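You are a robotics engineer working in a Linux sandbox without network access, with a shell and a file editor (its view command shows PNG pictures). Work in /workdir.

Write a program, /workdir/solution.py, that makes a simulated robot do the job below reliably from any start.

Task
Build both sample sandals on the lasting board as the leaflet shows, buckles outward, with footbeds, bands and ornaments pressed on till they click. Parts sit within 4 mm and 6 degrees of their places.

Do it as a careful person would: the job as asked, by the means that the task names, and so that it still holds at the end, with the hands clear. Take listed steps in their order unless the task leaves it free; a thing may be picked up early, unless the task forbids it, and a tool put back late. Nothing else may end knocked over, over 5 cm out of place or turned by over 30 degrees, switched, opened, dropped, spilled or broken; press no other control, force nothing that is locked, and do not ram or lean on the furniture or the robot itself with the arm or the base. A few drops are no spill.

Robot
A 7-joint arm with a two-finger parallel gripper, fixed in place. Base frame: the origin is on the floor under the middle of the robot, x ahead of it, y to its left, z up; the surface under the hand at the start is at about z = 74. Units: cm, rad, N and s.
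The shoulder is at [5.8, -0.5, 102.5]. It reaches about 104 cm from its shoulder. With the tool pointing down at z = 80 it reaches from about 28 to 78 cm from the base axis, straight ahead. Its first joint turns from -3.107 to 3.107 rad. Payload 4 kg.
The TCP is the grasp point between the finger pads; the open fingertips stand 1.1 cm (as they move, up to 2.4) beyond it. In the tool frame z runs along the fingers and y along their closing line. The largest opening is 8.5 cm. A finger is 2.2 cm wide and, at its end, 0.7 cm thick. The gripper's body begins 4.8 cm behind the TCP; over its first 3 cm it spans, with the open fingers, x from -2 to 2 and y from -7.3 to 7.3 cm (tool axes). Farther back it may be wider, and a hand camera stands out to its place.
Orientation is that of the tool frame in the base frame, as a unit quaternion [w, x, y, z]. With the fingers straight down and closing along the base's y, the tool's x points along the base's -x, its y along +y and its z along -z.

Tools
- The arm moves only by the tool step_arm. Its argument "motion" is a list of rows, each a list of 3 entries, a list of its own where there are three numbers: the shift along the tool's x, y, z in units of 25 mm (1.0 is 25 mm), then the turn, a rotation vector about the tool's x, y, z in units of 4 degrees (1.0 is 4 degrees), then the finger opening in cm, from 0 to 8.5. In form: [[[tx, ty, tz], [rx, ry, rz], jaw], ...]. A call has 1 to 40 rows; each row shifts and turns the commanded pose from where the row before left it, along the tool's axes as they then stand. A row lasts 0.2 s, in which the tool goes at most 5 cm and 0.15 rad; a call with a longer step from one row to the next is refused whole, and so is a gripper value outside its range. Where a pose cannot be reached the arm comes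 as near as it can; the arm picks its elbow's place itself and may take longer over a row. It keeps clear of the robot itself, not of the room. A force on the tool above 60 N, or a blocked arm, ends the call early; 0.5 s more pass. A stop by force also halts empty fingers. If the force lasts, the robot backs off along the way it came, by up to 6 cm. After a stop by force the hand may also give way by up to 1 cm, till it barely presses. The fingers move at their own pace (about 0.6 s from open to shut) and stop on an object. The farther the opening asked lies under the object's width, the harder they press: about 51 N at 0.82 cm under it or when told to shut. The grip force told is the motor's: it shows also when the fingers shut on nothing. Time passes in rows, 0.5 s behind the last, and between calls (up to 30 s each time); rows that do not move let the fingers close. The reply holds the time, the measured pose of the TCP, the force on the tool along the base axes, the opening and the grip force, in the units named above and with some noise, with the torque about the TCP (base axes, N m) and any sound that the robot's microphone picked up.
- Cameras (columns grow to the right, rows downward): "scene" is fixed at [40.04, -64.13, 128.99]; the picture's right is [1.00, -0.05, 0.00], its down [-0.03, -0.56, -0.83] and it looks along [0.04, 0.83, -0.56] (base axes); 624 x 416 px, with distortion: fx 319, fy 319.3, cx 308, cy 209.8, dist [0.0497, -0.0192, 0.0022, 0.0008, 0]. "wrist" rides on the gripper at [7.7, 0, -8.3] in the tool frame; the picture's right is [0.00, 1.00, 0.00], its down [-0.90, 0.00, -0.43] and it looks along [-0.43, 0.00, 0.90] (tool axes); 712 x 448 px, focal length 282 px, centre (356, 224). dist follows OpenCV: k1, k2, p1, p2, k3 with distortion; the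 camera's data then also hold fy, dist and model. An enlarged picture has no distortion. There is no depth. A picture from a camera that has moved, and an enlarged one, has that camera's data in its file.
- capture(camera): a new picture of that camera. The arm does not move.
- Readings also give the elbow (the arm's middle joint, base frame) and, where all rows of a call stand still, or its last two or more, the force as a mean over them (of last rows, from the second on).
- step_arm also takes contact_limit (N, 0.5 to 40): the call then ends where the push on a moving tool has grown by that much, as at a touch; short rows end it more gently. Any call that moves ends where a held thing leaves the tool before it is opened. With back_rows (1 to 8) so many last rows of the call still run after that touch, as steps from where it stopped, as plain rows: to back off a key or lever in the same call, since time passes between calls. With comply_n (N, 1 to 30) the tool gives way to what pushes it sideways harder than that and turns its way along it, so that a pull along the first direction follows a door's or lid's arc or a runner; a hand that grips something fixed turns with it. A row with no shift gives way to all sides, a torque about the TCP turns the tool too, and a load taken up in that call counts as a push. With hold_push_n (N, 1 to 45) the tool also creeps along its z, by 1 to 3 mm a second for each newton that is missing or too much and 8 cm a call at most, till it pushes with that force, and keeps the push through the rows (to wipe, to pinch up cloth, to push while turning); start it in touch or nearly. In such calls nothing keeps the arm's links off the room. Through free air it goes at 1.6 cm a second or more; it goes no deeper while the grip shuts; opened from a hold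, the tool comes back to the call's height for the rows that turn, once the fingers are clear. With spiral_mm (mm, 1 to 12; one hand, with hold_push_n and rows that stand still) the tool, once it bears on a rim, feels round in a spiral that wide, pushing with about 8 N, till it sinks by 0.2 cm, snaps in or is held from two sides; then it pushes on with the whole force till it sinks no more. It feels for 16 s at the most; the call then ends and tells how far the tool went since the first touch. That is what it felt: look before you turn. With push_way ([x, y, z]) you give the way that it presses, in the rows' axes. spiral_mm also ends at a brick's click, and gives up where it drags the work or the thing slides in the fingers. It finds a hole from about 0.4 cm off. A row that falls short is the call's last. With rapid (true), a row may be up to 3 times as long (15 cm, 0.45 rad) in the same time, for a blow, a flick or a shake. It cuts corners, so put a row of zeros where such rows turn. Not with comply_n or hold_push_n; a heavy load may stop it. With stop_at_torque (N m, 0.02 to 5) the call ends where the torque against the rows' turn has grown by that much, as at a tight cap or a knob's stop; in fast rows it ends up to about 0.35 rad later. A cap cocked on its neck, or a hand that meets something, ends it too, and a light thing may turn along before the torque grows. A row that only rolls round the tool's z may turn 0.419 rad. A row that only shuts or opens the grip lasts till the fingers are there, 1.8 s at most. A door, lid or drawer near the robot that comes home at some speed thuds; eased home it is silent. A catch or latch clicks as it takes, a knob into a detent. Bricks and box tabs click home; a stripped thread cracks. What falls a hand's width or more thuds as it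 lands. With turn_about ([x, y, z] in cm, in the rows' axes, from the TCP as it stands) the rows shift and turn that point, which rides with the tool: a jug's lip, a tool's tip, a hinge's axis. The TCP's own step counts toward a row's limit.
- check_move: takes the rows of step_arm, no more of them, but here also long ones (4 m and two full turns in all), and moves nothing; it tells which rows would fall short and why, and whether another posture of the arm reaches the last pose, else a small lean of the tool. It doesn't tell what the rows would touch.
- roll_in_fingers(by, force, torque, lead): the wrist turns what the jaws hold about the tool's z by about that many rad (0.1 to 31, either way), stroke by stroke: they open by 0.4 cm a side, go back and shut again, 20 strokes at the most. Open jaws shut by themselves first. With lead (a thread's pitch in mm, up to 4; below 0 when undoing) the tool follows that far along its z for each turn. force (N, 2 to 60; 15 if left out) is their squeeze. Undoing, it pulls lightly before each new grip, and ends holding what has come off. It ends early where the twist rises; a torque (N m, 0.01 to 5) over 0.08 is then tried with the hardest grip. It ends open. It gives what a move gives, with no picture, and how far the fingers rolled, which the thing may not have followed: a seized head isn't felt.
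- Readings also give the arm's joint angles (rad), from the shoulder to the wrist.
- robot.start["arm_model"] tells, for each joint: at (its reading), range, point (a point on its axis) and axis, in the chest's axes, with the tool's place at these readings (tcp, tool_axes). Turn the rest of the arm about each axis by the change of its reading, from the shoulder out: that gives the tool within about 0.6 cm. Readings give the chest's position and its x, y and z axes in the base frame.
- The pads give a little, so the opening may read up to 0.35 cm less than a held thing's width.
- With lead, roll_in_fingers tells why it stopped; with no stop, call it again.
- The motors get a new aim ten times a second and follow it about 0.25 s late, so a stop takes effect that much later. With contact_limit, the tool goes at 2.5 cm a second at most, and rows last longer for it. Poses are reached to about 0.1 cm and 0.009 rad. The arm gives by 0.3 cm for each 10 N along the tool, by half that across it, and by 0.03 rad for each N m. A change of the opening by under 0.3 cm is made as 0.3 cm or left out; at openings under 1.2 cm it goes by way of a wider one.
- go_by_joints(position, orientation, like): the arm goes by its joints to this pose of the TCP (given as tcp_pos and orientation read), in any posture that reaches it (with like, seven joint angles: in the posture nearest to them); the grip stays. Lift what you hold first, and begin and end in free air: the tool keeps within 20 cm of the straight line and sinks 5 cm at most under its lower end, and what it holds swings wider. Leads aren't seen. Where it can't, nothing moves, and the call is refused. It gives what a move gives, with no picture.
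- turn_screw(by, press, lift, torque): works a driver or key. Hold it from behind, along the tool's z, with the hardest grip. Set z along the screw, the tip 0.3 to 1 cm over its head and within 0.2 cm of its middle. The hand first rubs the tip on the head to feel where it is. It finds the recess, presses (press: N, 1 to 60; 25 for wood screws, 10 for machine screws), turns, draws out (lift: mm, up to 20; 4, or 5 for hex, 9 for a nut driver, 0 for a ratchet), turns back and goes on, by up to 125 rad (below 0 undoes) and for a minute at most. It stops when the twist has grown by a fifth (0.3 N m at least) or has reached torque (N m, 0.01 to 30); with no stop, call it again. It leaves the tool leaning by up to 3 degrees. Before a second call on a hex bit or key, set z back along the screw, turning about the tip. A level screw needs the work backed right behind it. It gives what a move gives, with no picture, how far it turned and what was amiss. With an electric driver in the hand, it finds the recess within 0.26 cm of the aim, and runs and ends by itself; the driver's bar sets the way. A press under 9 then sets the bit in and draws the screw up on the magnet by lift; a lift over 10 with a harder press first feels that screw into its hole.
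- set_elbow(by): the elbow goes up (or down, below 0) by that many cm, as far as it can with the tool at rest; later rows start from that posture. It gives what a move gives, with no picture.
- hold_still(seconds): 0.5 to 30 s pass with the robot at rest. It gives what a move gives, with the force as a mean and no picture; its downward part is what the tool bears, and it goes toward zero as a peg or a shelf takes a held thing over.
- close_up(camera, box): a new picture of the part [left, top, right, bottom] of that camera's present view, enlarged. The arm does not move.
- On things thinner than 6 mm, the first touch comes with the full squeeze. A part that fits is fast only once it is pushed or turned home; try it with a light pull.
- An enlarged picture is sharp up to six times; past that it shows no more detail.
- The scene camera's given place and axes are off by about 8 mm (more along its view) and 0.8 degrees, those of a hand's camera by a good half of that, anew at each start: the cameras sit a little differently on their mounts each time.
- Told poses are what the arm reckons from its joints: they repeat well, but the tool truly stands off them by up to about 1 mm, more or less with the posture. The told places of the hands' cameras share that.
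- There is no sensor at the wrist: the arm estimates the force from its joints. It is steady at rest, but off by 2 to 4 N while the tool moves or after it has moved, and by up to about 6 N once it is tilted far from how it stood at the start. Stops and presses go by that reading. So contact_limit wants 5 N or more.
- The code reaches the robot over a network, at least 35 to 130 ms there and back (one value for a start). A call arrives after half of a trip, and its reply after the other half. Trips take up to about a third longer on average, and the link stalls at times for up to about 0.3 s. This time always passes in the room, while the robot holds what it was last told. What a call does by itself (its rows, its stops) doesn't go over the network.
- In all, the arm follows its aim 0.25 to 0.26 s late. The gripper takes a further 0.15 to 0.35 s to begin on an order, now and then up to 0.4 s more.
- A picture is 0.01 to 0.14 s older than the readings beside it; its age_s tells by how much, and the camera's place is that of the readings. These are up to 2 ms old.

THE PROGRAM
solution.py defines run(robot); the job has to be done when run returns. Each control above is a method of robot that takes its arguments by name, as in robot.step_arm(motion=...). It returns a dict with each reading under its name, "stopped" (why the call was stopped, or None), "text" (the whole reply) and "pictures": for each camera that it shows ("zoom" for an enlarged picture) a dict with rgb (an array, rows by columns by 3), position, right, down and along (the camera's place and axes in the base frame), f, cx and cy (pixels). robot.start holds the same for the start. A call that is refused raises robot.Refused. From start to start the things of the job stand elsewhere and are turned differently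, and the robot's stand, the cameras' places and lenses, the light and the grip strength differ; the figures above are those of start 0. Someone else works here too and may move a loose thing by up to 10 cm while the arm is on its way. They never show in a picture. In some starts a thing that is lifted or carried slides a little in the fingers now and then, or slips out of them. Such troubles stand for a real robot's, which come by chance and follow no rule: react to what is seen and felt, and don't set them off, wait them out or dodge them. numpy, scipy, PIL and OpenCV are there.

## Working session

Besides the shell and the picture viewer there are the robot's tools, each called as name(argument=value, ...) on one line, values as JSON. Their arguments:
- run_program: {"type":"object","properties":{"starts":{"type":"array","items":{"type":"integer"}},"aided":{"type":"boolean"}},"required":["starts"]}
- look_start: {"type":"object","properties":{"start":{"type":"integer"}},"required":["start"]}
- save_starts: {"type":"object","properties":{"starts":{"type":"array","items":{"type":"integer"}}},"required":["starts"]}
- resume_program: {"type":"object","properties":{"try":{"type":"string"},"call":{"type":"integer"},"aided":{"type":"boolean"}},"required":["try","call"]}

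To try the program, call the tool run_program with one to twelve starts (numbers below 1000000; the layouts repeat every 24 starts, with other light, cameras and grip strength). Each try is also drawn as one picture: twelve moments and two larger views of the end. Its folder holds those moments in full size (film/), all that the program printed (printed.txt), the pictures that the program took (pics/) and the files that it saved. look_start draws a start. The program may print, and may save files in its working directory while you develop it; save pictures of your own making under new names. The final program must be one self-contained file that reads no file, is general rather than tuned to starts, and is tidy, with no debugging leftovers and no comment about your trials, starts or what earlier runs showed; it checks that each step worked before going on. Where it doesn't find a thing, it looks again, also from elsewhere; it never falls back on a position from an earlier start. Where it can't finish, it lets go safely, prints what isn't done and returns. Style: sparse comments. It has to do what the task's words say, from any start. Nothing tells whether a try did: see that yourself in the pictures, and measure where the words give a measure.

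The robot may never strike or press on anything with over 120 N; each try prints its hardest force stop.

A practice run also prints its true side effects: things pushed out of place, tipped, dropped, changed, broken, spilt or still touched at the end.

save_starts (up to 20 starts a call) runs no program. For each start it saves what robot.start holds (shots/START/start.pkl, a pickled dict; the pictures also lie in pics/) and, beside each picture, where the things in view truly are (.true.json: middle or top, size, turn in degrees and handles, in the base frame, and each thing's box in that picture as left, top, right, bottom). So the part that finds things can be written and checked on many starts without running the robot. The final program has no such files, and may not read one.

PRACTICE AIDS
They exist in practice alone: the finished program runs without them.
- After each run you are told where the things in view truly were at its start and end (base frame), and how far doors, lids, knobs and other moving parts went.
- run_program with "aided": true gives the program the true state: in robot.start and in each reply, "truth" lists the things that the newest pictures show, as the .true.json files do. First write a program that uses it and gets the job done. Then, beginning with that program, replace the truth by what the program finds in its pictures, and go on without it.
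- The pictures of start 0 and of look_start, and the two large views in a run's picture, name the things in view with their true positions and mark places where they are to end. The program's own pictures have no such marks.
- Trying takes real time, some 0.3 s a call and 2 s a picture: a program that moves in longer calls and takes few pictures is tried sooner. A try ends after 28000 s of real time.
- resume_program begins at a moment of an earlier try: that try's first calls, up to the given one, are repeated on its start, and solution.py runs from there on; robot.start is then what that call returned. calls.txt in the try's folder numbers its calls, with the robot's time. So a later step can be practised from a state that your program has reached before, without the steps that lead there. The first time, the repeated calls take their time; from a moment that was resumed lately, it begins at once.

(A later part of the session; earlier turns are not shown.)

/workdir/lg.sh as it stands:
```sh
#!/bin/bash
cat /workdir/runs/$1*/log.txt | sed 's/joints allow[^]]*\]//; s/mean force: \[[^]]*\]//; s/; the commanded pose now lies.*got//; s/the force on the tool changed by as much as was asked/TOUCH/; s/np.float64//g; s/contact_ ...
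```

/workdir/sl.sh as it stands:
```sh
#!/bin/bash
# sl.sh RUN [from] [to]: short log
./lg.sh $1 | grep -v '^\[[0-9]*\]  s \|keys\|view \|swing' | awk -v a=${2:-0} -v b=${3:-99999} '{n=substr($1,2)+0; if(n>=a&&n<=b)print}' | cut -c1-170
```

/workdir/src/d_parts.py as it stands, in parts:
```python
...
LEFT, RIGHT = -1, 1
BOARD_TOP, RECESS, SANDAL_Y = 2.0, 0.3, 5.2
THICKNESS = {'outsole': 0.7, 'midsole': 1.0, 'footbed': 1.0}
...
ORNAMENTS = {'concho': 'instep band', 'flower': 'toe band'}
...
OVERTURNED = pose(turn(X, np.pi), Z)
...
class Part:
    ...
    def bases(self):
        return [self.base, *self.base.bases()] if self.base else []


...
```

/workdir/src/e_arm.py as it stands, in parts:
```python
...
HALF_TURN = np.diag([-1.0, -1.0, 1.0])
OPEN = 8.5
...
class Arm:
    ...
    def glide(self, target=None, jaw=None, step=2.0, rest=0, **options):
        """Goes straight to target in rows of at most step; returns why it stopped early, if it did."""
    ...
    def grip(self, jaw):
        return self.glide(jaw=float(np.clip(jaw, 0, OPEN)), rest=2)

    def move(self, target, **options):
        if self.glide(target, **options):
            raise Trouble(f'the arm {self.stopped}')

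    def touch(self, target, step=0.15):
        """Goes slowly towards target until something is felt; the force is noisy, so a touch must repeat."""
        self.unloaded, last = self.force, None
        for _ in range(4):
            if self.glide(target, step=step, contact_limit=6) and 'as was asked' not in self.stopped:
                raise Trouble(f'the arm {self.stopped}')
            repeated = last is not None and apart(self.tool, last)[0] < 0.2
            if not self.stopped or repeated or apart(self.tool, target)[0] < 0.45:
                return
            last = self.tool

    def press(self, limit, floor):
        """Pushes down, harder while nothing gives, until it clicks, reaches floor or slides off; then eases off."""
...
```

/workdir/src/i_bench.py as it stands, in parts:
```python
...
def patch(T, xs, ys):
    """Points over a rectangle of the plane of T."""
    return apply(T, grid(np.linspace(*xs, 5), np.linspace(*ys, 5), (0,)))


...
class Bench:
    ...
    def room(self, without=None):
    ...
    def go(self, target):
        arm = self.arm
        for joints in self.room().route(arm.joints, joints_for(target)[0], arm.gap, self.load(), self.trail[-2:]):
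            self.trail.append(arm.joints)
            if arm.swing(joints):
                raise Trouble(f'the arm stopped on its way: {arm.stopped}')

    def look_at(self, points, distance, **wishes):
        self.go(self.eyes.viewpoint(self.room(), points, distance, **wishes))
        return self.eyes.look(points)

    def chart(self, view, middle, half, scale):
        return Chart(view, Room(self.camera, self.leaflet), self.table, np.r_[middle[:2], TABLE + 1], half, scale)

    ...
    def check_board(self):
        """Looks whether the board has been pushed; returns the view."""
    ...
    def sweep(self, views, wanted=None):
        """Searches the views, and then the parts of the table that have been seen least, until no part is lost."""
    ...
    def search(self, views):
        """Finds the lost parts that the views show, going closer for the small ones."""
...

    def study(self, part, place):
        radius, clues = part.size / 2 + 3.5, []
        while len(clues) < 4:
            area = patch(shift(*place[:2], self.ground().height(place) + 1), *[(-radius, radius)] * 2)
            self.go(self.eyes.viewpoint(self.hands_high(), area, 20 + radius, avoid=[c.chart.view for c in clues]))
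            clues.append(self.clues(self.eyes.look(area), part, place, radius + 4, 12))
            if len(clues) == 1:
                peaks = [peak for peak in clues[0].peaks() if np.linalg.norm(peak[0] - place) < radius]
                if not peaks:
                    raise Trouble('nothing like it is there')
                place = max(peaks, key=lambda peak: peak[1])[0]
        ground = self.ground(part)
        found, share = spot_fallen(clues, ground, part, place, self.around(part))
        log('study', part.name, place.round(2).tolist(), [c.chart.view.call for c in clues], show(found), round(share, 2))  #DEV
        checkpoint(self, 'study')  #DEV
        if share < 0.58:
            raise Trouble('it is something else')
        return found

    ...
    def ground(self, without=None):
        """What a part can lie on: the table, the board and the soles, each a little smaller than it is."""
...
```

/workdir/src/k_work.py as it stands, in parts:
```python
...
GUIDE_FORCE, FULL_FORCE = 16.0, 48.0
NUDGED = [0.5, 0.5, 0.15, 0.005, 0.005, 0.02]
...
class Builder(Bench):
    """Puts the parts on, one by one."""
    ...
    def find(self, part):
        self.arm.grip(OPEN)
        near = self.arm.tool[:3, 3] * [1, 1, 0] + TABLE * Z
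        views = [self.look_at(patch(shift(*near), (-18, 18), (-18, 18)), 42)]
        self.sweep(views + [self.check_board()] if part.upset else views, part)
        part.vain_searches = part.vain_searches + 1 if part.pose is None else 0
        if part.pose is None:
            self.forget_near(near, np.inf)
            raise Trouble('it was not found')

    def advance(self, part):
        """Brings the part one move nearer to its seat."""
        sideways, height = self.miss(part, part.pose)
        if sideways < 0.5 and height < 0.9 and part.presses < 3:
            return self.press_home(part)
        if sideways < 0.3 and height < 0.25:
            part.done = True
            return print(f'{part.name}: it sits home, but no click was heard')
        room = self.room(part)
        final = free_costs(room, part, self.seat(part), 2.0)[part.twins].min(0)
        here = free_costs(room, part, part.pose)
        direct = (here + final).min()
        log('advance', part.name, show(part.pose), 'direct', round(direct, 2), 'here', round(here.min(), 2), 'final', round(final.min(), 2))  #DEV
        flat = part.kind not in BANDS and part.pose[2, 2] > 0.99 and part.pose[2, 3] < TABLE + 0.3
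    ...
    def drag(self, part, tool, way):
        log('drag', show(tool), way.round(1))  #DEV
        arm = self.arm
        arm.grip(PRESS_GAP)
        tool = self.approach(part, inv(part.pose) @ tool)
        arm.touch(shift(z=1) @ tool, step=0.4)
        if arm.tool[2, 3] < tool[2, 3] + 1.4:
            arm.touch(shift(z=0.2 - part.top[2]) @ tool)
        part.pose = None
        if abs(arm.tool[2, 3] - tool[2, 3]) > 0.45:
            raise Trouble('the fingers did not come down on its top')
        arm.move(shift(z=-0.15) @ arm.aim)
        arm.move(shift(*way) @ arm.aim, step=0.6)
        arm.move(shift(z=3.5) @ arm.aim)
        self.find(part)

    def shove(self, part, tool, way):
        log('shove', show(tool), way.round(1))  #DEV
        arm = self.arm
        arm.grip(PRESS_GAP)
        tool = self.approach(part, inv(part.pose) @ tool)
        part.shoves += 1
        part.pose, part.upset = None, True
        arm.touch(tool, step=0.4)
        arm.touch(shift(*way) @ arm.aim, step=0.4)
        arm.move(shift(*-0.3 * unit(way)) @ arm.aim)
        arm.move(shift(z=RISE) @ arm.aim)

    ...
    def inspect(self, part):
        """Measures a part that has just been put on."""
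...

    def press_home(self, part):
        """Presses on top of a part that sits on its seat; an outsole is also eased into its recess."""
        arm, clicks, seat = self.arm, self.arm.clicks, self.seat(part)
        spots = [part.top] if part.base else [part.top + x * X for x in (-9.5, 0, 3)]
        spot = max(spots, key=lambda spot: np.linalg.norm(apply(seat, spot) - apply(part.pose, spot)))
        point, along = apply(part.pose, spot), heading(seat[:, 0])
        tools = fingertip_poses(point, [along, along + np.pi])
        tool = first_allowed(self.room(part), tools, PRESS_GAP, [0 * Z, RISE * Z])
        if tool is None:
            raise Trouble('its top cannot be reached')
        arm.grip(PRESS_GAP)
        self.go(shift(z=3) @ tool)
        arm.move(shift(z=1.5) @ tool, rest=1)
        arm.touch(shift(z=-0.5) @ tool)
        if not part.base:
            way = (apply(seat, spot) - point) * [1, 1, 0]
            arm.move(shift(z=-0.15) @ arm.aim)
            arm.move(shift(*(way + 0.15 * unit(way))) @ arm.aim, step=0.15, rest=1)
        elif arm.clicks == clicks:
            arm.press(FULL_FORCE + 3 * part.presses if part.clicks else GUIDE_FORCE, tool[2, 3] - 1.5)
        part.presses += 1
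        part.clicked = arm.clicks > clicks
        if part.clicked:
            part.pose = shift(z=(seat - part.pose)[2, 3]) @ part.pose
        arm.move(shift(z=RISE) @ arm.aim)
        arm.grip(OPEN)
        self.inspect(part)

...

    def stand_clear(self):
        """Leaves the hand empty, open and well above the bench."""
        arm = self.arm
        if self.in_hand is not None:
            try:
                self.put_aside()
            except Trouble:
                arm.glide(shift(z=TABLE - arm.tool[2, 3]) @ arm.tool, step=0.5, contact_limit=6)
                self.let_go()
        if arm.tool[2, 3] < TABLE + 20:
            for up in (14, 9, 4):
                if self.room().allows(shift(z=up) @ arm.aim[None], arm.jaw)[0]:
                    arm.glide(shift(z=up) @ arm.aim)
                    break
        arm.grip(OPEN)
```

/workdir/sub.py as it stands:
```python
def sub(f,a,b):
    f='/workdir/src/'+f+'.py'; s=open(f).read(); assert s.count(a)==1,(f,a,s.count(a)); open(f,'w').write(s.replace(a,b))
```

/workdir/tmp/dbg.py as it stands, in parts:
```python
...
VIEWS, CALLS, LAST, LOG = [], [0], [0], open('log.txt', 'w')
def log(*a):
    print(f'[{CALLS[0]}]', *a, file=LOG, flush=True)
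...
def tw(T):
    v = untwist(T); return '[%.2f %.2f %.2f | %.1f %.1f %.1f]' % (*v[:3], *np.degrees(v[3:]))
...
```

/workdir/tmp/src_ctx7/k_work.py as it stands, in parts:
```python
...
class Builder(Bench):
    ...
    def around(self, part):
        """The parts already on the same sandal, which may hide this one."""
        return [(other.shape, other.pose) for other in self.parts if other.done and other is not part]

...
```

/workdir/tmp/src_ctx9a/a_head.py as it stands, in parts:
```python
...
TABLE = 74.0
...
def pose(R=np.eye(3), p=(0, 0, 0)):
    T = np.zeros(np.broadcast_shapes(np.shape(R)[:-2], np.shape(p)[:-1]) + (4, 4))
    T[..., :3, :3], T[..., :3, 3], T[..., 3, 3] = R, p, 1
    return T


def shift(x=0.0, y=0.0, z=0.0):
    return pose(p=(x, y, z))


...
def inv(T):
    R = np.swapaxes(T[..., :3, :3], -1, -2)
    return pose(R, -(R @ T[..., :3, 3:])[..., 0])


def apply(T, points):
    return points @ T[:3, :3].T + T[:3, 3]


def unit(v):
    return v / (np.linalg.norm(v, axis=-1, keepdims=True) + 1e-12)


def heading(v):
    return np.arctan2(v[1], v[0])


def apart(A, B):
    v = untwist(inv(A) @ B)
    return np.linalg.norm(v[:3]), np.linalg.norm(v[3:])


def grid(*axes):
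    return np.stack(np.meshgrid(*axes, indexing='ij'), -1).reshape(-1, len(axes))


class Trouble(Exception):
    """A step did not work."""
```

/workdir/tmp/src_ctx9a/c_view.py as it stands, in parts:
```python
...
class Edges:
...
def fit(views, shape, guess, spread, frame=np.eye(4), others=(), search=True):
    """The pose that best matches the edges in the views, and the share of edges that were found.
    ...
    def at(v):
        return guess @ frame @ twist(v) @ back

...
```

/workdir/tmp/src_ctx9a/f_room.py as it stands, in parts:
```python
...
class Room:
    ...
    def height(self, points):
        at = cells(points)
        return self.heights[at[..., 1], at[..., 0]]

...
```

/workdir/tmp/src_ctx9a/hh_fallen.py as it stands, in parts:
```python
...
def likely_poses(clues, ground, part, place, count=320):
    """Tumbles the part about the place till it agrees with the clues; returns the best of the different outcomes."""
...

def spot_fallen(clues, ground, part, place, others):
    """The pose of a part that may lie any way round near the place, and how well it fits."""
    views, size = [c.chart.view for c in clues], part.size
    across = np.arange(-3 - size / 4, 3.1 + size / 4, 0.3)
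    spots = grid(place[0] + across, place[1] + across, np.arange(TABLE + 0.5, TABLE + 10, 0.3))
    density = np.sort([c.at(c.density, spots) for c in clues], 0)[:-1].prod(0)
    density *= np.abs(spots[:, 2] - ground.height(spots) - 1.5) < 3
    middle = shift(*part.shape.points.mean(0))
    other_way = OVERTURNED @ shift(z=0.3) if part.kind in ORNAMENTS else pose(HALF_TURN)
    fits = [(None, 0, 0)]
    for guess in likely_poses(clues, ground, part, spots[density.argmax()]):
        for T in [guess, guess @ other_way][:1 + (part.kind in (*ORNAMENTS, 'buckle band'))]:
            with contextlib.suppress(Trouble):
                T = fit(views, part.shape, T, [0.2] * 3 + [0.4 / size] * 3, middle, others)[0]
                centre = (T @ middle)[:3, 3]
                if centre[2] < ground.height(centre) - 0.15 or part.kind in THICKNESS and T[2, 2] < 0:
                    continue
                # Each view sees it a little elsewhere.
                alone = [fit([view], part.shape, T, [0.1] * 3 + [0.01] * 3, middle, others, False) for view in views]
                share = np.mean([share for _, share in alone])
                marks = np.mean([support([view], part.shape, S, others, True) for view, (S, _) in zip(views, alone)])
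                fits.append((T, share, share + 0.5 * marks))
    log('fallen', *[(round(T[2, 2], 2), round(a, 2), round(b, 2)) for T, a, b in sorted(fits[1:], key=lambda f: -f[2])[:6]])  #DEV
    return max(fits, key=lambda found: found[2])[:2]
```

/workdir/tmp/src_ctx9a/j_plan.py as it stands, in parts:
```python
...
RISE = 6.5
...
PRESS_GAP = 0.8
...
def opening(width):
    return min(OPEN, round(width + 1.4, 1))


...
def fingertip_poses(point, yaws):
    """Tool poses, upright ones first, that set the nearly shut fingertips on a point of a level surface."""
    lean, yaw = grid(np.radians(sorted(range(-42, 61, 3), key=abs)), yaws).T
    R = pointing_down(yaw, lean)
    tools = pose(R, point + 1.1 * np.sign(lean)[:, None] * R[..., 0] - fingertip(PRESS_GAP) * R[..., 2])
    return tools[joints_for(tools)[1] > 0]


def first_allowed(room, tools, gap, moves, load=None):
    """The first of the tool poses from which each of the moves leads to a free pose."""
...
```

```bash
cd /workdir; ./lg.sh 037_start54 | grep -v 'keys\|view \|swing' | awk '/advance left footbed/{f=1} /advance right footbed/{f=0} f' | cut -c1-150 | tail -22; ./sl.sh 037_start54 | awk '/advance/{p=($3=="left")} p&&/advance|base|touched|guided|felt|pressed|inspect/' | cut -c1-120 | tail -52; grep "check.*footbed" runs/037_start54/log.txt
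```

```text
[123]  s 5  [74.85, -20.76, 82.83] F [0.0, 0.1, -0.7] gap 5.69 37.1  
[123] hover [ 1.2 -7.5 -7.9]
[126] in hand 0 [0.00 -0.04 -0.12 | 0.2 -0.1 -0.2] 0.99
[126] hover [ 0.6 -7.5 -3.5]
[128] in hand 0 [0.01 0.00 -0.02 | 0.1 0.1 0.0] 1.0
[128] base (67.03,12.71,76.41 y89.7 t0.1) [0.00 -0.03 0.03 | -0.0 0.0 0.1] 0.92
[129]  s 4  [69.5, 12.46, 83.12] F [0.3, 2.0, 0.3] gap 5.69 37.1  
[130]  s 7 {'cl': 6} [69.51, 12.45, 80.62] F [0.6, 0.1, 0.4] gap 5.69 37.3  
[131]  s 2  [69.53, 12.45, 80.66] F [0.6, 0.1, 0.4] gap 5.69 37.5   
[132]  s 8 {'cl': 6} [69.56, 12.43, 79.84] F [0.0, -0.6, 1.8] gap 5.69 36.8 stopped in row 8: TOUCH
[132] touched [ 0.04 -0.01  0.21]
[133]  s 4  [69.58, 12.45, 79.83] F [-1.6, -0.6, 9.4] gap 5.69 37.3  
[134]  s 4  [69.6, 12.46, 79.82] F [-4.6, -1.2, 17.6] gap 5.69 36.8  
[135]  s 4  [69.61, 12.5, 79.76] F [-4.1, -1.7, 23.5] gap 5.69 37.2  
[136]  s 4  [69.53, 12.47, 79.67] F [-7.3, -1.2, 30.2] gap 5.69 37.5   heard: snap
[137]  s 3  [69.54, 12.47, 79.69] F [1.5, 0.7, 2.2] gap 5.69 37.0  
[137] pressed [0.02 0.03 0.06]
[138]  s 3  [69.53, 12.47, 79.64] F [-0.4, -0.5, 0.7] gap 6.98 0.0   
[139]  s 4  [69.46, 12.44, 86.16] F [0.7, 0.4, 0.7] gap 6.98 0.1  
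[140] inspect [0.00 -0.02 0.03 | -0.0 0.2 0.1] 0.97
[140] miss 0.04 0.06 True
[140] CHECKPOINT left footbed
[40] advance left outsole (67.75,1.22,74.00 y91.9 t0.0) direct 0.96 here 0.48 final 0.48
[52] base (67.00,17.91,74.00 y89.8 t0.0) [0.02 0.00 0.04 | -0.1 -0.0 -0.1] 0.86
[56] touched [0.09 0.01 0.19]
[59] inspect [0.01 -0.04 -0.09 | -0.1 0.0 0.1] 0.85
[78] advance left midsole (67.51,46.37,74.00 y88.3 t0.0) direct 0.93 here 0.4 final 0.13
[90] base (67.00,17.91,74.05 y89.8 t0.0) [-0.03 -0.02 0.00 | -0.0 0.0 0.1] 0.87
[94] touched [ 0.06 -0.02  0.07]
[97] inspect [0.04 0.02 0.06 | 0.0 -0.1 -0.2] 0.92
[116] advance left footbed (72.40,-20.69,74.00 y90.8 t0.0) direct 0.33 here 0.16 final 0.13
[128] base (67.03,12.71,76.41 y89.7 t0.1) [0.00 -0.03 0.03 | -0.0 0.0 0.1] 0.92
[132] touched [ 0.04 -0.01  0.21]
[137] pressed [0.02 0.03 0.06]
[140] inspect [0.00 -0.02 0.03 | -0.0 0.2 0.1] 0.97
[175] advance left instep band (64.25,-34.48,75.10 y86.4 t90.0) direct 2.26 here 0.0 final 0.0
[186] base (67.03,12.65,77.47 y89.9 t0.2) [0.03 0.05 0.02 | -0.0 -0.0 -0.0] 0.93
[190] touched [ 0.01 -0.    0.02]
[195] pressed [-0.   -0.07 -0.14]
[198] inspect [0.02 0.07 -0.03 | 0.0 0.1 0.0] 0.94
[225] advance left buckle band (45.58,62.15,75.00 y-125.6 t90.0) direct inf here 2.04 final 0.0
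[239] advance left buckle band (37.86,56.93,75.00 y60.0 t90.0) direct 2.2 here 0.0 final 0.0
[251] base (67.06,12.71,77.49 y89.9 t0.2) [-0.06 -0.07 -0.01 | -0.0 -0.0 0.1] 0.94
[255] touched [0.05 0.01 0.09]
[258] pressed [ 0.05  0.02 -0.04]
[261] inspect [-0.06 0.00 0.01 | -0.2 0.2 -0.1] 0.82
[299] advance left toe band (50.21,-4.60,75.00 y-106.0 t90.0) direct 3.57 here 0.0 final 0.0
[314] advance left toe band (62.00,-6.00,74.00 y-0.0 t0.0) direct 0.0 here 0.0 final 0.0
[325] base (67.00,12.63,77.48 y90.0 t0.2) [-0.03 -0.01 0.02 | -0.0 0.0 -0.0] 0.97
[329] touched [0.07 0.01 0.07]
[332] pressed [ 0.07  0.02 -0.02]
[335] inspect [-0.09 -0.01 0.01 | 0.1 -0.1 -179.8] 0.9
[371] advance left concho (50.19,26.06,74.00 y90.4 t0.0) direct 0.0 here 0.0 final 0.0
[380] base (68.14,12.35,77.87 y-90.0 t0.2) [-0.08 -0.11 -0.02 | 0.0 -0.0 -0.1] 0.94
[385] touched [-0.01  0.01  0.24]
[388] inspect [0.02 0.02 0.01 | 0.0 0.0 -165.0] 0.99
[406] advance left flower (51.24,48.55,74.00 y118.3 t0.0) direct 0.0 here 0.0 final 0.0
[415] base (60.52,12.94,77.90 y90.0 t0.2) [-0.00 -0.14 0.06 | -0.0 -0.0 0.3] 0.98
[419] touched [-0.07 -0.01 -0.05]
[422] inspect [-0.02 0.01 -0.00 | -0.0 -0.1 0.0] 1.0
[443] check left footbed [0.19 -0.08 0.14 | -0.1 0.0 0.1] 0.82
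[443] check right footbed [-0.05 0.03 0.11 | 0.1 -0.1 -0.3] 0.86
[443] check left footbed [0.20 -0.05 0.16 | -0.0 0.1 0.4] 0.84
[443] check right footbed [-0.07 0.01 0.12 | 0.0 -0.0 -0.2] 0.93
```

```bash
cd /workdir; ./sl.sh 036_start15 | awk '/advance/{p=($3=="left")} p&&/base|touched|guided|felt|pressed|inspect/' | cut -c1-120 | head -50; ls runs/037_start54/pics | tail -4
```

```text
[49] base (66.88,17.90,74.00 y89.9 t0.0) [0.13 -0.01 0.00 | -0.0 0.0 -0.0] 0.97
[54] touched [0.06 0.05 0.34]
[57] inspect [-0.02 0.01 -0.01 | 0.0 -0.1 -0.0] 0.84
[147] base (66.91,17.89,74.02 y89.8 t0.0) [-0.03 0.01 -0.02 | -0.0 0.0 0.0] 0.88
[151] touched [0.18 0.03 0.19]
[154] inspect [0.05 0.03 0.08 | 0.0 -0.2 -0.1] 0.82
[185] base (66.90,12.72,76.43 y89.6 t0.2) [0.14 -0.07 0.08 | -0.0 -0.0 -0.1] 0.85
[190] touched [0.04 0.05 0.4 ]
[193] guided [0.07 0.06 0.37]
[194] felt [-0.14 -0.02  0.02]
[197] inspect [-0.01 -0.04 0.01 | 0.0 0.1 0.5] 0.71
[197] inspect [-0.20 -0.04 0.03 | 0.0 0.3 0.6] 0.9
[278] base (66.83,12.61,77.53 y90.2 t0.0) [-0.02 0.02 -0.06 | -0.0 0.0 0.0] 0.91
[282] touched [0.07 0.   0.07]
[286] pressed [ 0.06  0.01 -0.05] 22.0
[289] inspect [-0.11 0.01 -0.03 | 0.0 -0.1 -0.1] 0.88
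[415] base (66.81,12.63,77.48 y90.2 t0.0) [0.04 -0.00 -0.03 | -0.0 -0.0 0.1] 0.94
[419] touched [-0.    0.03  0.07]
[422] pressed [ 0.02  0.   -0.06] 16.0
[425] inspect [-0.03 -0.01 0.00 | -0.1 0.1 0.0] 0.84
[542] base (66.84,12.63,77.45 y90.2 t0.0) [0.01 -0.01 -0.01 | -0.0 -0.0 0.0] 0.94
[546] touched [0.04 0.01 0.08]
[549] pressed [ 0.05  0.02 -0.06] 17.0
[552] inspect [-0.01 -0.02 0.01 | -0.1 0.0 -0.1] 0.99
[649] base (68.16,12.42,77.81 y-89.8 t0.1) [0.04 -0.02 0.04 | -0.0 0.0 -0.1] 0.94
[653] touched [-0.02  0.04  0.22]
[656] inspect [-0.02 0.00 -0.00 | 0.0 -0.0 -150.0] 0.48
[656] inspect [0.11 -0.23 0.02 | 0.0 -0.0 -150.0] 0.98
[860] base (60.20,12.83,77.90 y-89.9 t0.1) [-0.10 0.01 0.07 | -0.0 0.0 -0.1] 0.95
[864] touched [0.02 0.02 0.06]
[867] pressed [-0.01 -0.06 -0.06] 18.0
[870] inspect [-0.03 -0.03 -0.00 | 0.1 0.1 -45.1] 1.0
491_zoom.json
491_zoom.png
493_zoom.json
493_zoom.png
```

```bash
cd /workdir; grep -h -B1 "study.*\(sole\|footbed\)" runs/03[4567]_*/log.txt | grep -v '^--' | sed 's/np.float64//g' | paste - - | awk '{print}' | sed 's/\[[0-9]*\] fallen \((([^)]*), ([^)]*), ([^)]*))\).*study \([a-z]* [a-z]*\).*) \([0-9.]*\)$/\2 \1/' | sort | cut -c1-80 | head -60
```

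```text
left footbed ((0.93), (0.95), (1.45))
left footbed ((1.0), (0.97), (1.47))
left footbed ((1.0), (0.99), (1.49))
left midsole ((0.95), (0.93), (1.43))
left midsole ((1.0), (0.86), (0.87))
left midsole ((1.0), (0.98), (1.48))
left midsole ((1.0), (0.99), (1.49))
left midsole ((1.0), (0.99), (1.49))
left midsole ((1.0), (0.99), (1.49))
left midsole ((1.0), (1.0), (1.5))
left midsole ((1.0), (1.0), (1.5))
left midsole ((1.0), (1.0), (1.5))
left outsole ((0.92), (0.86), (1.16))
left outsole ((0.93), (0.94), (1.35))
left outsole ((0.98), (0.8), (1.15))
left outsole ((1.0), (0.84), (1.21))
left outsole ((1.0), (0.88), (1.2))
left outsole ((1.0), (0.93), (1.32))
left outsole ((1.0), (0.94), (1.33))
left outsole ((1.0), (0.94), (1.35))
left outsole ((1.0), (0.95), (1.35))
right footbed ((1.0), (0.17), (0.26))
right footbed ((1.0), (0.98), (1.48))
right footbed ((1.0), (0.99), (1.49))
right footbed ((1.0), (0.99), (1.49))
right midsole ((0.94), (0.92), (1.42))
right midsole ((0.95), (0.96), (1.46))
right midsole ((0.95), (0.96), (1.46))
right midsole ((1.0), (0.87), (1.37))
right midsole ((1.0), (0.9), (1.4))
right midsole ((1.0), (0.92), (1.42))
right midsole ((1.0), (0.93), (1.43))
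right midsole ((1.0), (0.94), (1.44))
right midsole ((1.0), (0.98), (1.48))
right midsole ((1.0), (0.99), (1.49))
right outsole ((-0.53), (0.22), (0.27))
right outsole ((-0.99), (0.76), (0.76))
right outsole ((0.85), (0.95), (1.37))
right outsole ((0.87), (0.94), (1.36))
right outsole ((0.87), (0.96), (1.42))
right outsole ((1.0), (0.32), (0.42))
right outsole ((1.0), (0.38), (0.6))
right outsole ((1.0), (0.85), (1.27))
right outsole ((1.0), (0.94), (1.37))
right outsole ((1.0), (0.95), (1.41))
right outsole ((1.0), (0.96), (1.39))
right outsole ((1.0), (0.96), (1.41))
right outsole ((1.0), (0.97), (1.44))
right outsole ((1.0), (0.97), (1.45))
right outsole ((1.0), (0.98), (1.43))
right outsole ((1.0), (0.98), (1.44))
```

```bash
cd /workdir; cat > tmp/ed3.py <<'E'
import sys; sys.path.insert(0,'/workdir')
from sub import sub
sub('hh_fallen','''def spot_fallen(clues, ground, part, place, others):
    """The pose of a part that may lie any way round near the place, and how well it fits."""
    views, size = [c.chart.view for c in clues], part.size
    across = np.arange(-3 - size / 4, 3.1 + size / 4, 0.3)
    spots = grid(place[0] + across, place[1] + across, np.arange(TABLE + 0.5, TABLE + 10, 0.3))
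    density = np.sort([c.at(c.density, spots) for c in clues], 0)[:-1].prod(0)
    density *= np.abs(spots[:, 2] - ground.height(spots) - 1.5) < 3
    middle = shift(*part.shape.points.mean(0))
    other_way = OVERTURNED @ shift(z=0.3) if part.kind in ORNAMENTS else pose(HALF_TURN)
    fits = [(None, 0, 0)]
    for guess in likely_poses(clues, ground, part, spots[density.argmax()]):
''','''def meeting_point(clues, ground, part, place):
    """The point near the place at which the signs in the different views meet."""
    across = np.arange(-3 - part.size / 4, 3.1 + part.size / 4, 0.3)
    spots = grid(place[0] + across, place[1] + across, np.arange(TABLE + 0.5, TABLE + 10, 0.3))
    density = np.sort([c.at(c.density, spots) for c in clues], 0)[:-1].prod(0)
    density *= np.abs(spots[:, 2] - ground.height(spots) - 1.5) < 3
    return spots[density.argmax()]


def spot_fallen(views, ground, part, guesses, others):
    """The pose near one of the guesses that fits the views best, and how well."""
    middle, size = shift(*part.shape.points.mean(0)), part.size
    other_way = OVERTURNED @ shift(z=0.3) if part.kind in ORNAMENTS else pose(HALF_TURN)
    fits = [(None, 0, 0)]
    for guess in guesses:
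''')
sub('hh_fallen','''                fits.append((T, share, share + 0.5 * marks))
''','''                # The soles have one outline; only their pegs, holes and slots tell them apart.
                if marks > 0.4 or part.kind not in THICKNESS:
                    fits.append((T, share, share + 0.5 * marks))
''')
sub('i_bench','''    def study(self, part, place):
        radius, clues = part.size / 2 + 3.5, []
''','''    def study(self, part, place, seat=None):
        """The pose of a part that may lie any way round near the place. On its seat it need not stand out."""
        radius, clues = part.size / 2 + 3.5, []
''')
sub('i_bench','''            if len(clues) == 1:
''','''            if len(clues) == 1 and seat is None:
''')
sub('i_bench','''        found, share = spot_fallen(clues, ground, part, place, self.around(part))
''','''        if seat is None:
            guesses = likely_poses(clues, ground, part, meeting_point(clues, ground, part, place))
        else:
            guesses = [seat, *likely_poses(clues, ground, part, apply(seat, part.shape.points.mean(0)) + part.depth * Z)]
        found, share = spot_fallen([c.chart.view for c in clues], ground, part, guesses, self.around(part))
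''')
sub('k_work','''        self.sweep(views + [self.check_board()] if part.upset else views, part)
''','''        if part.upset:
            views.append(self.check_board())
            seat = self.seat(part)
            if np.linalg.norm((near - seat[:3, 3])[:2]) < 12 or part.vain_searches:
                with contextlib.suppress(Trouble):
                    part.pose, part.upset = self.study(part, seat[:3, 3], seat), False
        self.sweep(views, part)
''')
sub('k_work','''        if sideways < 0.5 and height < 0.9 and part.presses < 3:
            return self.press_home(part)
''','''        if sideways < 0.5 and height < 0.9 and part.clicked:
            part.done = True
            return
        if sideways < 0.5 and height < 0.9 and part.presses < 3:
            return self.press_home(part)
''')
sub('e_arm','''    def touch(self, target, step=0.15):''','''    def lift_off(self, height):
        """Draws up the empty fingers; after a press the robot may stop once, taking them for loaded."""
        target = shift(z=height) @ self.aim
        if self.glide(target):
            self.move(target)

    def touch(self, target, step=0.15):''')
sub('k_work','''        arm.move(shift(z=3.5) @ arm.aim)
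        self.find(part)''','''        arm.lift_off(3.5)
        self.find(part)''')
sub('k_work','''        arm.move(shift(*-0.3 * unit(way)) @ arm.aim)
        arm.move(shift(z=RISE) @ arm.aim)''','''        arm.glide(shift(*-0.3 * unit(way)) @ arm.aim)
        arm.lift_off(RISE)''')
s=open('/workdir/src/k_work.py').read()
a=s.index('    def press_home(self, part):'); b=s.index('    def stand_clear(self):')
s=s[:a]+'''    def set_fingertips(self, part, spot):
        """Brings the nearly shut fingertips down on a spot of a part."""
        arm, along = self.arm, heading(self.board[:, 0])
        tools = fingertip_poses(apply(part.pose, spot), [along, along + np.pi])
        tool = first_allowed(self.room(part), tools, PRESS_GAP, [0 * Z, RISE * Z])
        if tool is None:
            raise Trouble('its top cannot be reached')
        arm.grip(PRESS_GAP)
        self.go(shift(z=3) @ tool)
        arm.move(shift(z=1.5) @ tool, rest=1)
        arm.touch(shift(z=-0.5) @ tool)

    def ease(self, way):
        """Slides what the fingertips bear on a little along the level part of way."""
        arm, way = self.arm, way * [1, 1, 0]
        arm.move(shift(z=-0.15) @ arm.aim)
        arm.glide(shift(*(way + 0.15 * unit(way))) @ arm.aim, step=0.15, rest=1)

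    def press_home(self, part):
        """Presses on top of a part that sits on its seat; an outsole is also eased into its recess."""
        arm, clicks, seat = self.arm, self.arm.clicks, self.seat(part)
        spots = [part.top] if part.base else [part.top + x * X for x in (-9.5, 0, 3)]
        spot = max(spots, key=lambda spot: np.linalg.norm(apply(seat, spot) - apply(part.pose, spot)))
        self.set_fingertips(part, spot)
        if not part.base:
            self.ease(apply(seat, spot) - apply(part.pose, spot))
        elif arm.clicks == clicks:
            arm.press(FULL_FORCE + 3 * part.presses if part.clicks else GUIDE_FORCE, arm.tool[2, 3] - 1.5)
        part.presses += 1
        part.clicked = arm.clicks > clicks
        if part.clicked:
            part.pose = shift(z=(seat - part.pose)[2, 3]) @ part.pose
        arm.lift_off(RISE)
        arm.grip(OPEN)
        self.inspect(part)

    def offsets(self):
        """Looks the finished sandals over: how far each pressed part is from its place, in the board's axes."""
        self.arm.grip(OPEN)
        area = patch(self.board @ shift(z=BOARD_TOP + 3), (-13, 13), (-11, 11))
        seen = {part: [] for part in self.parts if part.clicks}
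        for yaw in (0, 1.6, -1.6, 2.5):
            view = self.look_at(area, 25, yaw=heading(self.board[:, 0]) + yaw)
            board = fit([view], self.board_shape, self.board, NUDGED, others=self.around(None))[0]
            for part in seen:
                seat = functools.reduce(np.matmul, [other.seat for other in [part, *part.bases()][::-1]])
                with contextlib.suppress(Trouble):
                    place, share = fit([view], part.shape, board @ inv(self.board) @ part.pose,
                                       [0.4, 0.4, 0.1, 0.01, 0.01, 0.05], others=self.around(part))
                    log('check', part.name, tw(inv(board @ seat) @ place), round(share, 2))  #DEV
                    if share > 0.5:
                        seen[part].append((inv(board) @ place - seat)[:3, 3])
            if yaw and all(seen.values()):
                break
        return {part: np.mean(found or [np.full(3, np.nan)], 0) for part, found in seen.items()}

    def settle(self, offsets):
        """Pressing can push a sandal up the wall of its recess: eases such ones back. Tells whether there were any."""
        eased = False
        for footbed in (part for part in self.parts if part.kind == 'footbed'):
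            off = np.nanmedian([offsets[part] for part in offsets if part.side == footbed.side], 0)
            log('sandal', footbed.name, off.round(2))  #DEV
            if np.hypot(*off[:2]) > 0.12:
                self.set_fingertips(footbed, footbed.top + 6.5 * X)
                self.ease(-self.board[:3, :3] @ off / 2)
                self.arm.lift_off(RISE)
                eased = True
        return eased

    def check(self):
        """Returns the parts that are not seen to sit right on the finished sandals."""
        offsets = self.offsets()
        if self.settle(offsets):
            offsets = self.offsets()
            for side in (LEFT, RIGHT): log('after', np.nanmedian([offsets[part] for part in offsets if part.side == side], 0).round(2))  #DEV
        return [part for part, off in offsets.items() if not max(np.hypot(*off[:2]), abs(off[2])) < 0.4]

'''+s[b:]
open('/workdir/src/k_work.py','w').write(s)
E
python3 tmp/ed3.py
cat > tmp/drop2.py <<'E'

# dev: drops parts just over their seats
_push_on = Builder.push_on
DROPS = {}
def push_on(self, part, goal):
    rng = np.random.default_rng(int(abs(self.eyes.correction[0, 3]) * 1e6) + CALLS[0]); arm = self.arm
    if DROPS.get(part.name, 0) >= 1 or rng.random() > (0.8 if part.kind in THICKNESS else 0.25): return _push_on(self, part, goal)
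    DROPS[part.name] = 1
    off = rng.normal(0, 1, 2) * rng.choice([0.02, 0.15, 0.6])
    up = part.depth + rng.uniform(0.4, 2.5)
    arm.move(shift(*off, up) @ goal)
    arm.grip(opening(self.width))
    log('DROPPED', part.name, off.round(2), round(up, 2))
    raise Trouble('dropped on purpose')
Builder.push_on = push_on
E
python3 - <<'E'
import glob,re,numpy as np
for r in sorted(glob.glob('/workdir/runs/03[567]_*')):
    o={'left':[],'right':[]}
    for l in open(r+'/log.txt'):
        m=re.search(r'check (\w+) (.*) \[(\S+) (\S+) (\S+) \|.*\] (\S+)',l)
        if m and float(m[6])>.5:
            v=np.array([float(m[k]) for k in (3,4,5)])
            if m[1]=='left' and m[2]!='footbed': v[:2]*=-1
            o[m[1]].append(v)
    if o['left']: print(r[-11:],*[np.median(o[s],0).round(2) for s in o])
E
./build.sh tmp/dbg.py tmp/drop2.py
```

```text
035_start19 [ 0.04 -0.02  0.08] [0.07 0.1  0.04]
035_start21 [0.11 0.06 0.05] [0.14 0.   0.12]
035_start25 [0.15 0.04 0.08] [0.04 0.12 0.05]
035_start28 [0.06 0.02 0.12] [0.16 0.12 0.06]
035_start46 [0.14 0.09 0.03] [0.14 0.12 0.05]
/035_start7 [0.14 0.04 0.08] [-0.04 -0.06  0.06]
036_start15 [ 0.11 -0.04  0.19] [0.12 0.1  0.12]
036_start20 [ 0.08 -0.06  0.1 ] [0.11 0.12 0.1 ]
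036_start23 [0.16 0.06 0.08] [0.18 0.11 0.06]
037_start48 [0.16 0.06 0.09] [0.04 0.16 0.05]
037_start49 [ 0.14 -0.05  0.06] [0.12 0.04 0.04]
037_start51 [ 0.05 -0.07  0.08] [ 0.12 -0.06  0.08]
037_start52 [0.   0.03 0.09] [0.08 0.07 0.06]
037_start53 [0.12 0.01 0.08] [ 0.15 -0.06  0.09]
037_start54 [ 0.15 -0.08  0.11] [-0.05  0.03  0.05]
037_start55 [0.12 0.12 0.07] [0.08 0.05 0.06]
2368 solution.py
```

run_program(starts=[54,50,52,15], aided=true)

```text
start 54: the program ran to its end; ended at 1325 s after 726 calls; force stops 0; side effects: none; picture: runs/038_start54/film.png
truly, at the start (base frame, cm): left outsole middle [67.8, 1.4, 75.1], turned 92.0 degrees; left midsole middle [67.5, 46.5, 74.5], turned 89.0 degrees; right outsole middle [69.8, 36.4, 75.1], turned 91.0 degrees; right midsole middle [70.0, -10.1, 74.5], turned 88.0 degrees; left footbed middle [72.5, -20.6, 74.5], turned 91.0 degrees; toe band middle [52.1, -5.1, 75.0], turned 74.0 degrees; flower ornament middle [51.2, 48.6, 74.5], turned 73.0 degrees; buckle band middle [47.3, 60.9, 75.0], turned 55.0 degrees; instep band middle [61.3, -34.2, 75.1], turned -94.0 degrees; concho ornament middle [50.2, 26.1, 74.5], turned 56.0 degrees; right footbed middle [67.9, 64.4, 74.5], turned 177.0 degrees; toe band middle [43.3, 50.5, 75.0], turned -54.0 degrees; flower ornament middle [44.1, -7.2, 74.5], turned 155.0 degrees; buckle band middle [52.7, -27.1, 75.0], turned 10.0 degrees; instep band middle [53.0, 36.0, 75.1], turned -146.0 degrees; concho ornament middle [52.2, 53.8, 74.5], turned -102.0 degrees
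truly, at the end (base frame, cm): left outsole middle [67.1, 12.7, 76.7], turned 90.0 degrees; left midsole middle [67.1, 12.7, 76.9], turned 90.0 degrees; right outsole middle [67.1, 23.3, 76.7], turned 89.0 degrees; right midsole middle [67.1, 23.3, 76.9], turned 89.0 degrees; left footbed middle [67.1, 12.7, 78.0], turned 90.0 degrees; toe band middle [60.5, 12.9, 79.8], turned -90.0 degrees; flower ornament middle [60.5, 12.9, 81.8], turned 45.0 degrees; buckle band middle [64.3, 12.5, 80.1], turned 90.0 degrees; instep band middle [68.3, 12.5, 80.8], turned 90.0 degrees; concho ornament middle [68.3, 12.5, 83.8], turned 71.0 degrees; right footbed middle [67.1, 23.3, 78.0], turned 89.0 degrees; toe band middle [60.5, 23.2, 79.8], turned 89.0 degrees; flower ornament middle [60.5, 23.2, 81.8], turned 179.0 degrees; buckle band middle [64.4, 23.5, 80.1], turned 89.0 degrees; instep band middle [68.3, 23.4, 80.8], turned 89.0 degrees; concho ornament middle [68.3, 23.4, 83.8], turned -104.0 degrees
left outsole: dropped on purpose
left outsole: the fingers missed it
left midsole: dropped on purpose
left midsole: the fingers missed it
left midsole: it sits home, but no click was heard
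right midsole: dropped on purpose
right midsole: it is not where it was
left footbed: dropped on purpose
right footbed: dropped on purpose
right flower: it has tipped in the fingers
Both sandals are built.

start 50: the program ran to its end; ended at 2142 s after 1115 calls; force stops 0; side effects: none; picture: runs/038_start50/film.png
truly, at the start (base frame, cm): left outsole middle [64.9, 4.9, 75.1], turned 85.0 degrees; left midsole middle [59.8, 53.3, 74.5], turned 82.0 degrees; right outsole middle [65.6, 40.5, 75.1], turned 90.0 degrees; right midsole middle [63.4, -7.0, 74.5], turned 88.0 degrees; left footbed middle [76.8, -23.1, 74.5], turned -119.0 degrees; toe band middle [45.2, 6.0, 76.0], turned 87.0 degrees; flower ornament middle [46.5, 23.7, 74.5], turned 94.0 degrees; buckle band middle [37.9, 61.7, 75.0], turned 141.0 degrees; instep band middle [50.9, -19.8, 75.1], turned -137.0 degrees; concho ornament middle [50.2, 6.6, 74.5], turned 87.0 degrees; right footbed middle [56.1, 67.1, 74.5], turned -105.0 degrees; toe band middle [42.3, 50.5, 75.0], turned -12.0 degrees; flower ornament middle [36.6, -3.9, 74.5], turned -28.0 degrees; buckle band middle [47.7, -9.2, 75.0], turned -74.0 degrees; instep band middle [28.7, 56.1, 75.1], turned 83.0 degrees; concho ornament middle [48.0, 39.7, 74.5], turned 18.0 degrees
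truly, at the end (base frame, cm): left outsole middle [62.2, 17.7, 76.9], turned 90.0 degrees; left midsole middle [62.2, 17.7, 77.1], turned 90.0 degrees; right outsole middle [62.2, 28.3, 76.7], turned 90.0 degrees; right midsole middle [62.2, 28.3, 76.9], turned 90.0 degrees; left footbed middle [62.2, 17.7, 78.2], turned 91.0 degrees; toe band middle [55.5, 17.9, 79.9], turned 91.0 degrees; flower ornament middle [46.5, 23.7, 74.5], turned 94.0 degrees; buckle band middle [59.3, 17.6, 80.2], turned 90.0 degrees; instep band middle [63.3, 17.6, 81.0], turned 90.0 degrees; concho ornament middle [63.2, 17.6, 84.0], turned 118.0 degrees; right footbed middle [62.2, 28.3, 78.0], turned 89.0 degrees; toe band middle [55.5, 28.2, 79.8], turned 89.0 degrees; flower ornament middle [36.6, -3.9, 74.5], turned -28.0 degrees; buckle band middle [59.4, 28.5, 80.1], turned 90.0 degrees; instep band middle [63.3, 28.5, 80.8], turned 89.0 degrees; concho ornament middle [58.8, 22.4, 76.5], turned 113.0 degrees
left outsole: dropped on purpose
right outsole: the fingers missed it
right outsole: dropped on purpose
right midsole: dropped on purpose
left footbed: dropped on purpose
right footbed: dropped on purpose
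left buckle band: the arm stopped on its way: the held thing left the tool; the commanded pose is now the measured one
right concho: dropped on purpose
right concho: it can neither be gripped nor pushed
right concho: it can neither be gripped nor pushed
right concho: it can neither be gripped nor pushed
right concho: it can neither be gripped nor pushed
right concho: it can neither be gripped nor pushed
right concho: it can neither be gripped nor pushed
right concho: it can neither be gripped nor pushed
right concho: it can neither be gripped nor pushed
right concho: it can neither be gripped nor pushed
right concho: it can neither be gripped nor pushed
right concho: it can neither be gripped nor pushed
right concho: it can neither be gripped nor pushed
right concho: it can neither be gripped nor pushed
right concho: it can neither be gripped nor pushed
right concho: it can neither be gripped nor pushed
Traceback (most recent call last):
  File "solution.py", line 2295, in run
    builder.add(part)
    ~~~~~~~~~~~^^^^^^
  File "solution.py", line 1868, in add
    raise Trouble(f'the {part.name} would not go on')
<run_path>.Trouble: the right concho would not go on
Stopped: the right concho would not go on.
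Not done: right concho, left flower, right flower.

start 52: the program ran to its end; ended at 1477 s after 794 calls; force stops 0; side effects: none; picture: runs/038_start52/film.png
truly, at the start (base frame, cm): left outsole middle [67.7, 4.6, 75.1], turned 87.0 degrees; left midsole middle [70.2, 52.0, 74.5], turned 93.0 degrees; right outsole middle [69.4, 40.7, 75.1], turned 87.0 degrees; right midsole middle [70.3, -5.4, 74.5], turned 89.0 degrees; left footbed middle [68.4, -22.5, 74.5], turned 5.0 degrees; toe band middle [51.5, 7.9, 75.0], turned -32.0 degrees; flower ornament middle [50.3, 24.9, 74.5], turned -167.0 degrees; buckle band middle [37.2, 54.5, 75.0], turned -176.0 degrees; instep band middle [53.1, -11.7, 75.1], turned -24.0 degrees; concho ornament middle [54.5, 36.7, 74.5], turned -125.0 degrees; right footbed middle [74.4, 64.4, 74.5], turned 86.0 degrees; toe band middle [49.2, 52.9, 75.0], turned 139.0 degrees; flower ornament middle [51.8, 0.6, 74.5], turned 177.0 degrees; buckle band middle [57.1, -22.9, 75.0], turned 28.0 degrees; instep band middle [44.7, 62.7, 75.1], turned 64.0 degrees; concho ornament middle [49.5, 41.4, 74.5], turned 108.0 degrees
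truly, at the end (base frame, cm): left outsole middle [67.1, 17.8, 76.7], turned 90.0 degrees; left midsole middle [67.1, 17.8, 76.9], turned 91.0 degrees; right outsole middle [67.0, 28.3, 76.7], turned 89.0 degrees; right midsole middle [67.0, 28.2, 76.9], turned 89.0 degrees; left footbed middle [67.1, 17.8, 78.0], turned 91.0 degrees; toe band middle [60.5, 17.9, 79.8], turned 90.0 degrees; flower ornament middle [60.5, 17.9, 81.8], turned 135.0 degrees; buckle band middle [64.4, 17.6, 80.1], turned 91.0 degrees; instep band middle [68.3, 17.6, 80.8], turned 91.0 degrees; concho ornament middle [68.3, 17.6, 83.8], turned -126.0 degrees; right footbed middle [67.0, 28.3, 78.0], turned 89.0 degrees; toe band middle [60.4, 28.2, 79.8], turned 89.0 degrees; flower ornament middle [60.4, 28.2, 81.8], turned 179.0 degrees; buckle band middle [64.3, 28.4, 80.1], turned 88.0 degrees; instep band middle [68.2, 28.4, 80.8], turned 89.0 degrees; concho ornament middle [68.2, 28.4, 83.8], turned 106.0 degrees
left outsole: dropped on purpose
right outsole: dropped on purpose
right midsole: dropped on purpose
left footbed: dropped on purpose
right footbed: dropped on purpose
right buckle band: dropped on purpose
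left toe band: dropped on purpose
left concho: dropped on purpose
left flower: dropped on purpose
Both sandals are built.

start 15: the program ran to its end; ended at 1487 s after 744 calls; force stops 0; side effects: none; picture: runs/038_start15/film.png
truly, at the start (base frame, cm): left outsole middle [73.0, 0.6, 75.1], turned 90.0 degrees; left midsole middle [75.3, 44.8, 74.5], turned 87.0 degrees; right outsole middle [68.2, 34.2, 75.1], turned 88.0 degrees; right midsole middle [68.7, -10.0, 74.5], turned 88.0 degrees; left footbed middle [71.8, -23.4, 74.5], turned -95.0 degrees; toe band middle [52.2, -9.0, 75.0], turned -156.0 degrees; flower ornament middle [49.7, 26.4, 74.5], turned -11.0 degrees; buckle band middle [57.0, 48.1, 75.0], turned 63.0 degrees; instep band middle [55.0, -22.5, 75.1], turned 62.0 degrees; concho ornament middle [56.4, 0.6, 74.5], turned 124.0 degrees; right footbed middle [44.4, 64.3, 74.5], turned -113.0 degrees; toe band middle [53.2, 36.4, 75.0], turned 42.0 degrees; flower ornament middle [49.5, 12.1, 74.5], turned 76.0 degrees; buckle band middle [42.7, -9.1, 75.0], turned -165.0 degrees; instep band middle [67.1, 60.4, 75.1], turned 118.0 degrees; concho ornament middle [50.9, 43.4, 74.5], turned -123.0 degrees
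truly, at the end (base frame, cm): left outsole middle [67.1, 12.8, 76.7], turned 89.0 degrees; left midsole middle [67.1, 12.8, 76.9], turned 89.0 degrees; right outsole middle [67.2, 23.3, 76.7], turned 90.0 degrees; right midsole middle [67.2, 23.2, 76.9], turned 90.0 degrees; left footbed middle [67.1, 12.8, 78.0], turned 89.0 degrees; toe band middle [60.5, 13.1, 79.8], turned -90.0 degrees; flower ornament middle [60.5, 13.1, 81.8], turned 134.0 degrees; buckle band middle [64.3, 12.7, 80.1], turned 89.0 degrees; instep band middle [68.3, 12.6, 80.8], turned -91.0 degrees; concho ornament middle [68.3, 12.6, 83.8], turned 142.0 degrees; right footbed middle [67.2, 23.3, 78.0], turned 89.0 degrees; toe band middle [60.5, 23.1, 79.8], turned 90.0 degrees; flower ornament middle [60.5, 23.1, 81.8], turned 45.0 degrees; buckle band middle [64.4, 23.5, 80.1], turned 89.0 degrees; instep band middle [68.3, 23.4, 80.8], turned 90.0 degrees; concho ornament middle [68.3, 23.4, 83.8], turned -124.0 degrees
right outsole: dropped on purpose
left midsole: dropped on purpose
right midsole: the fingers missed it
left footbed: dropped on purpose
left instep band: dropped on purpose
right instep band: dropped on purpose
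right toe band: dropped on purpose
left flower: dropped on purpose
Both sandals are built.
```

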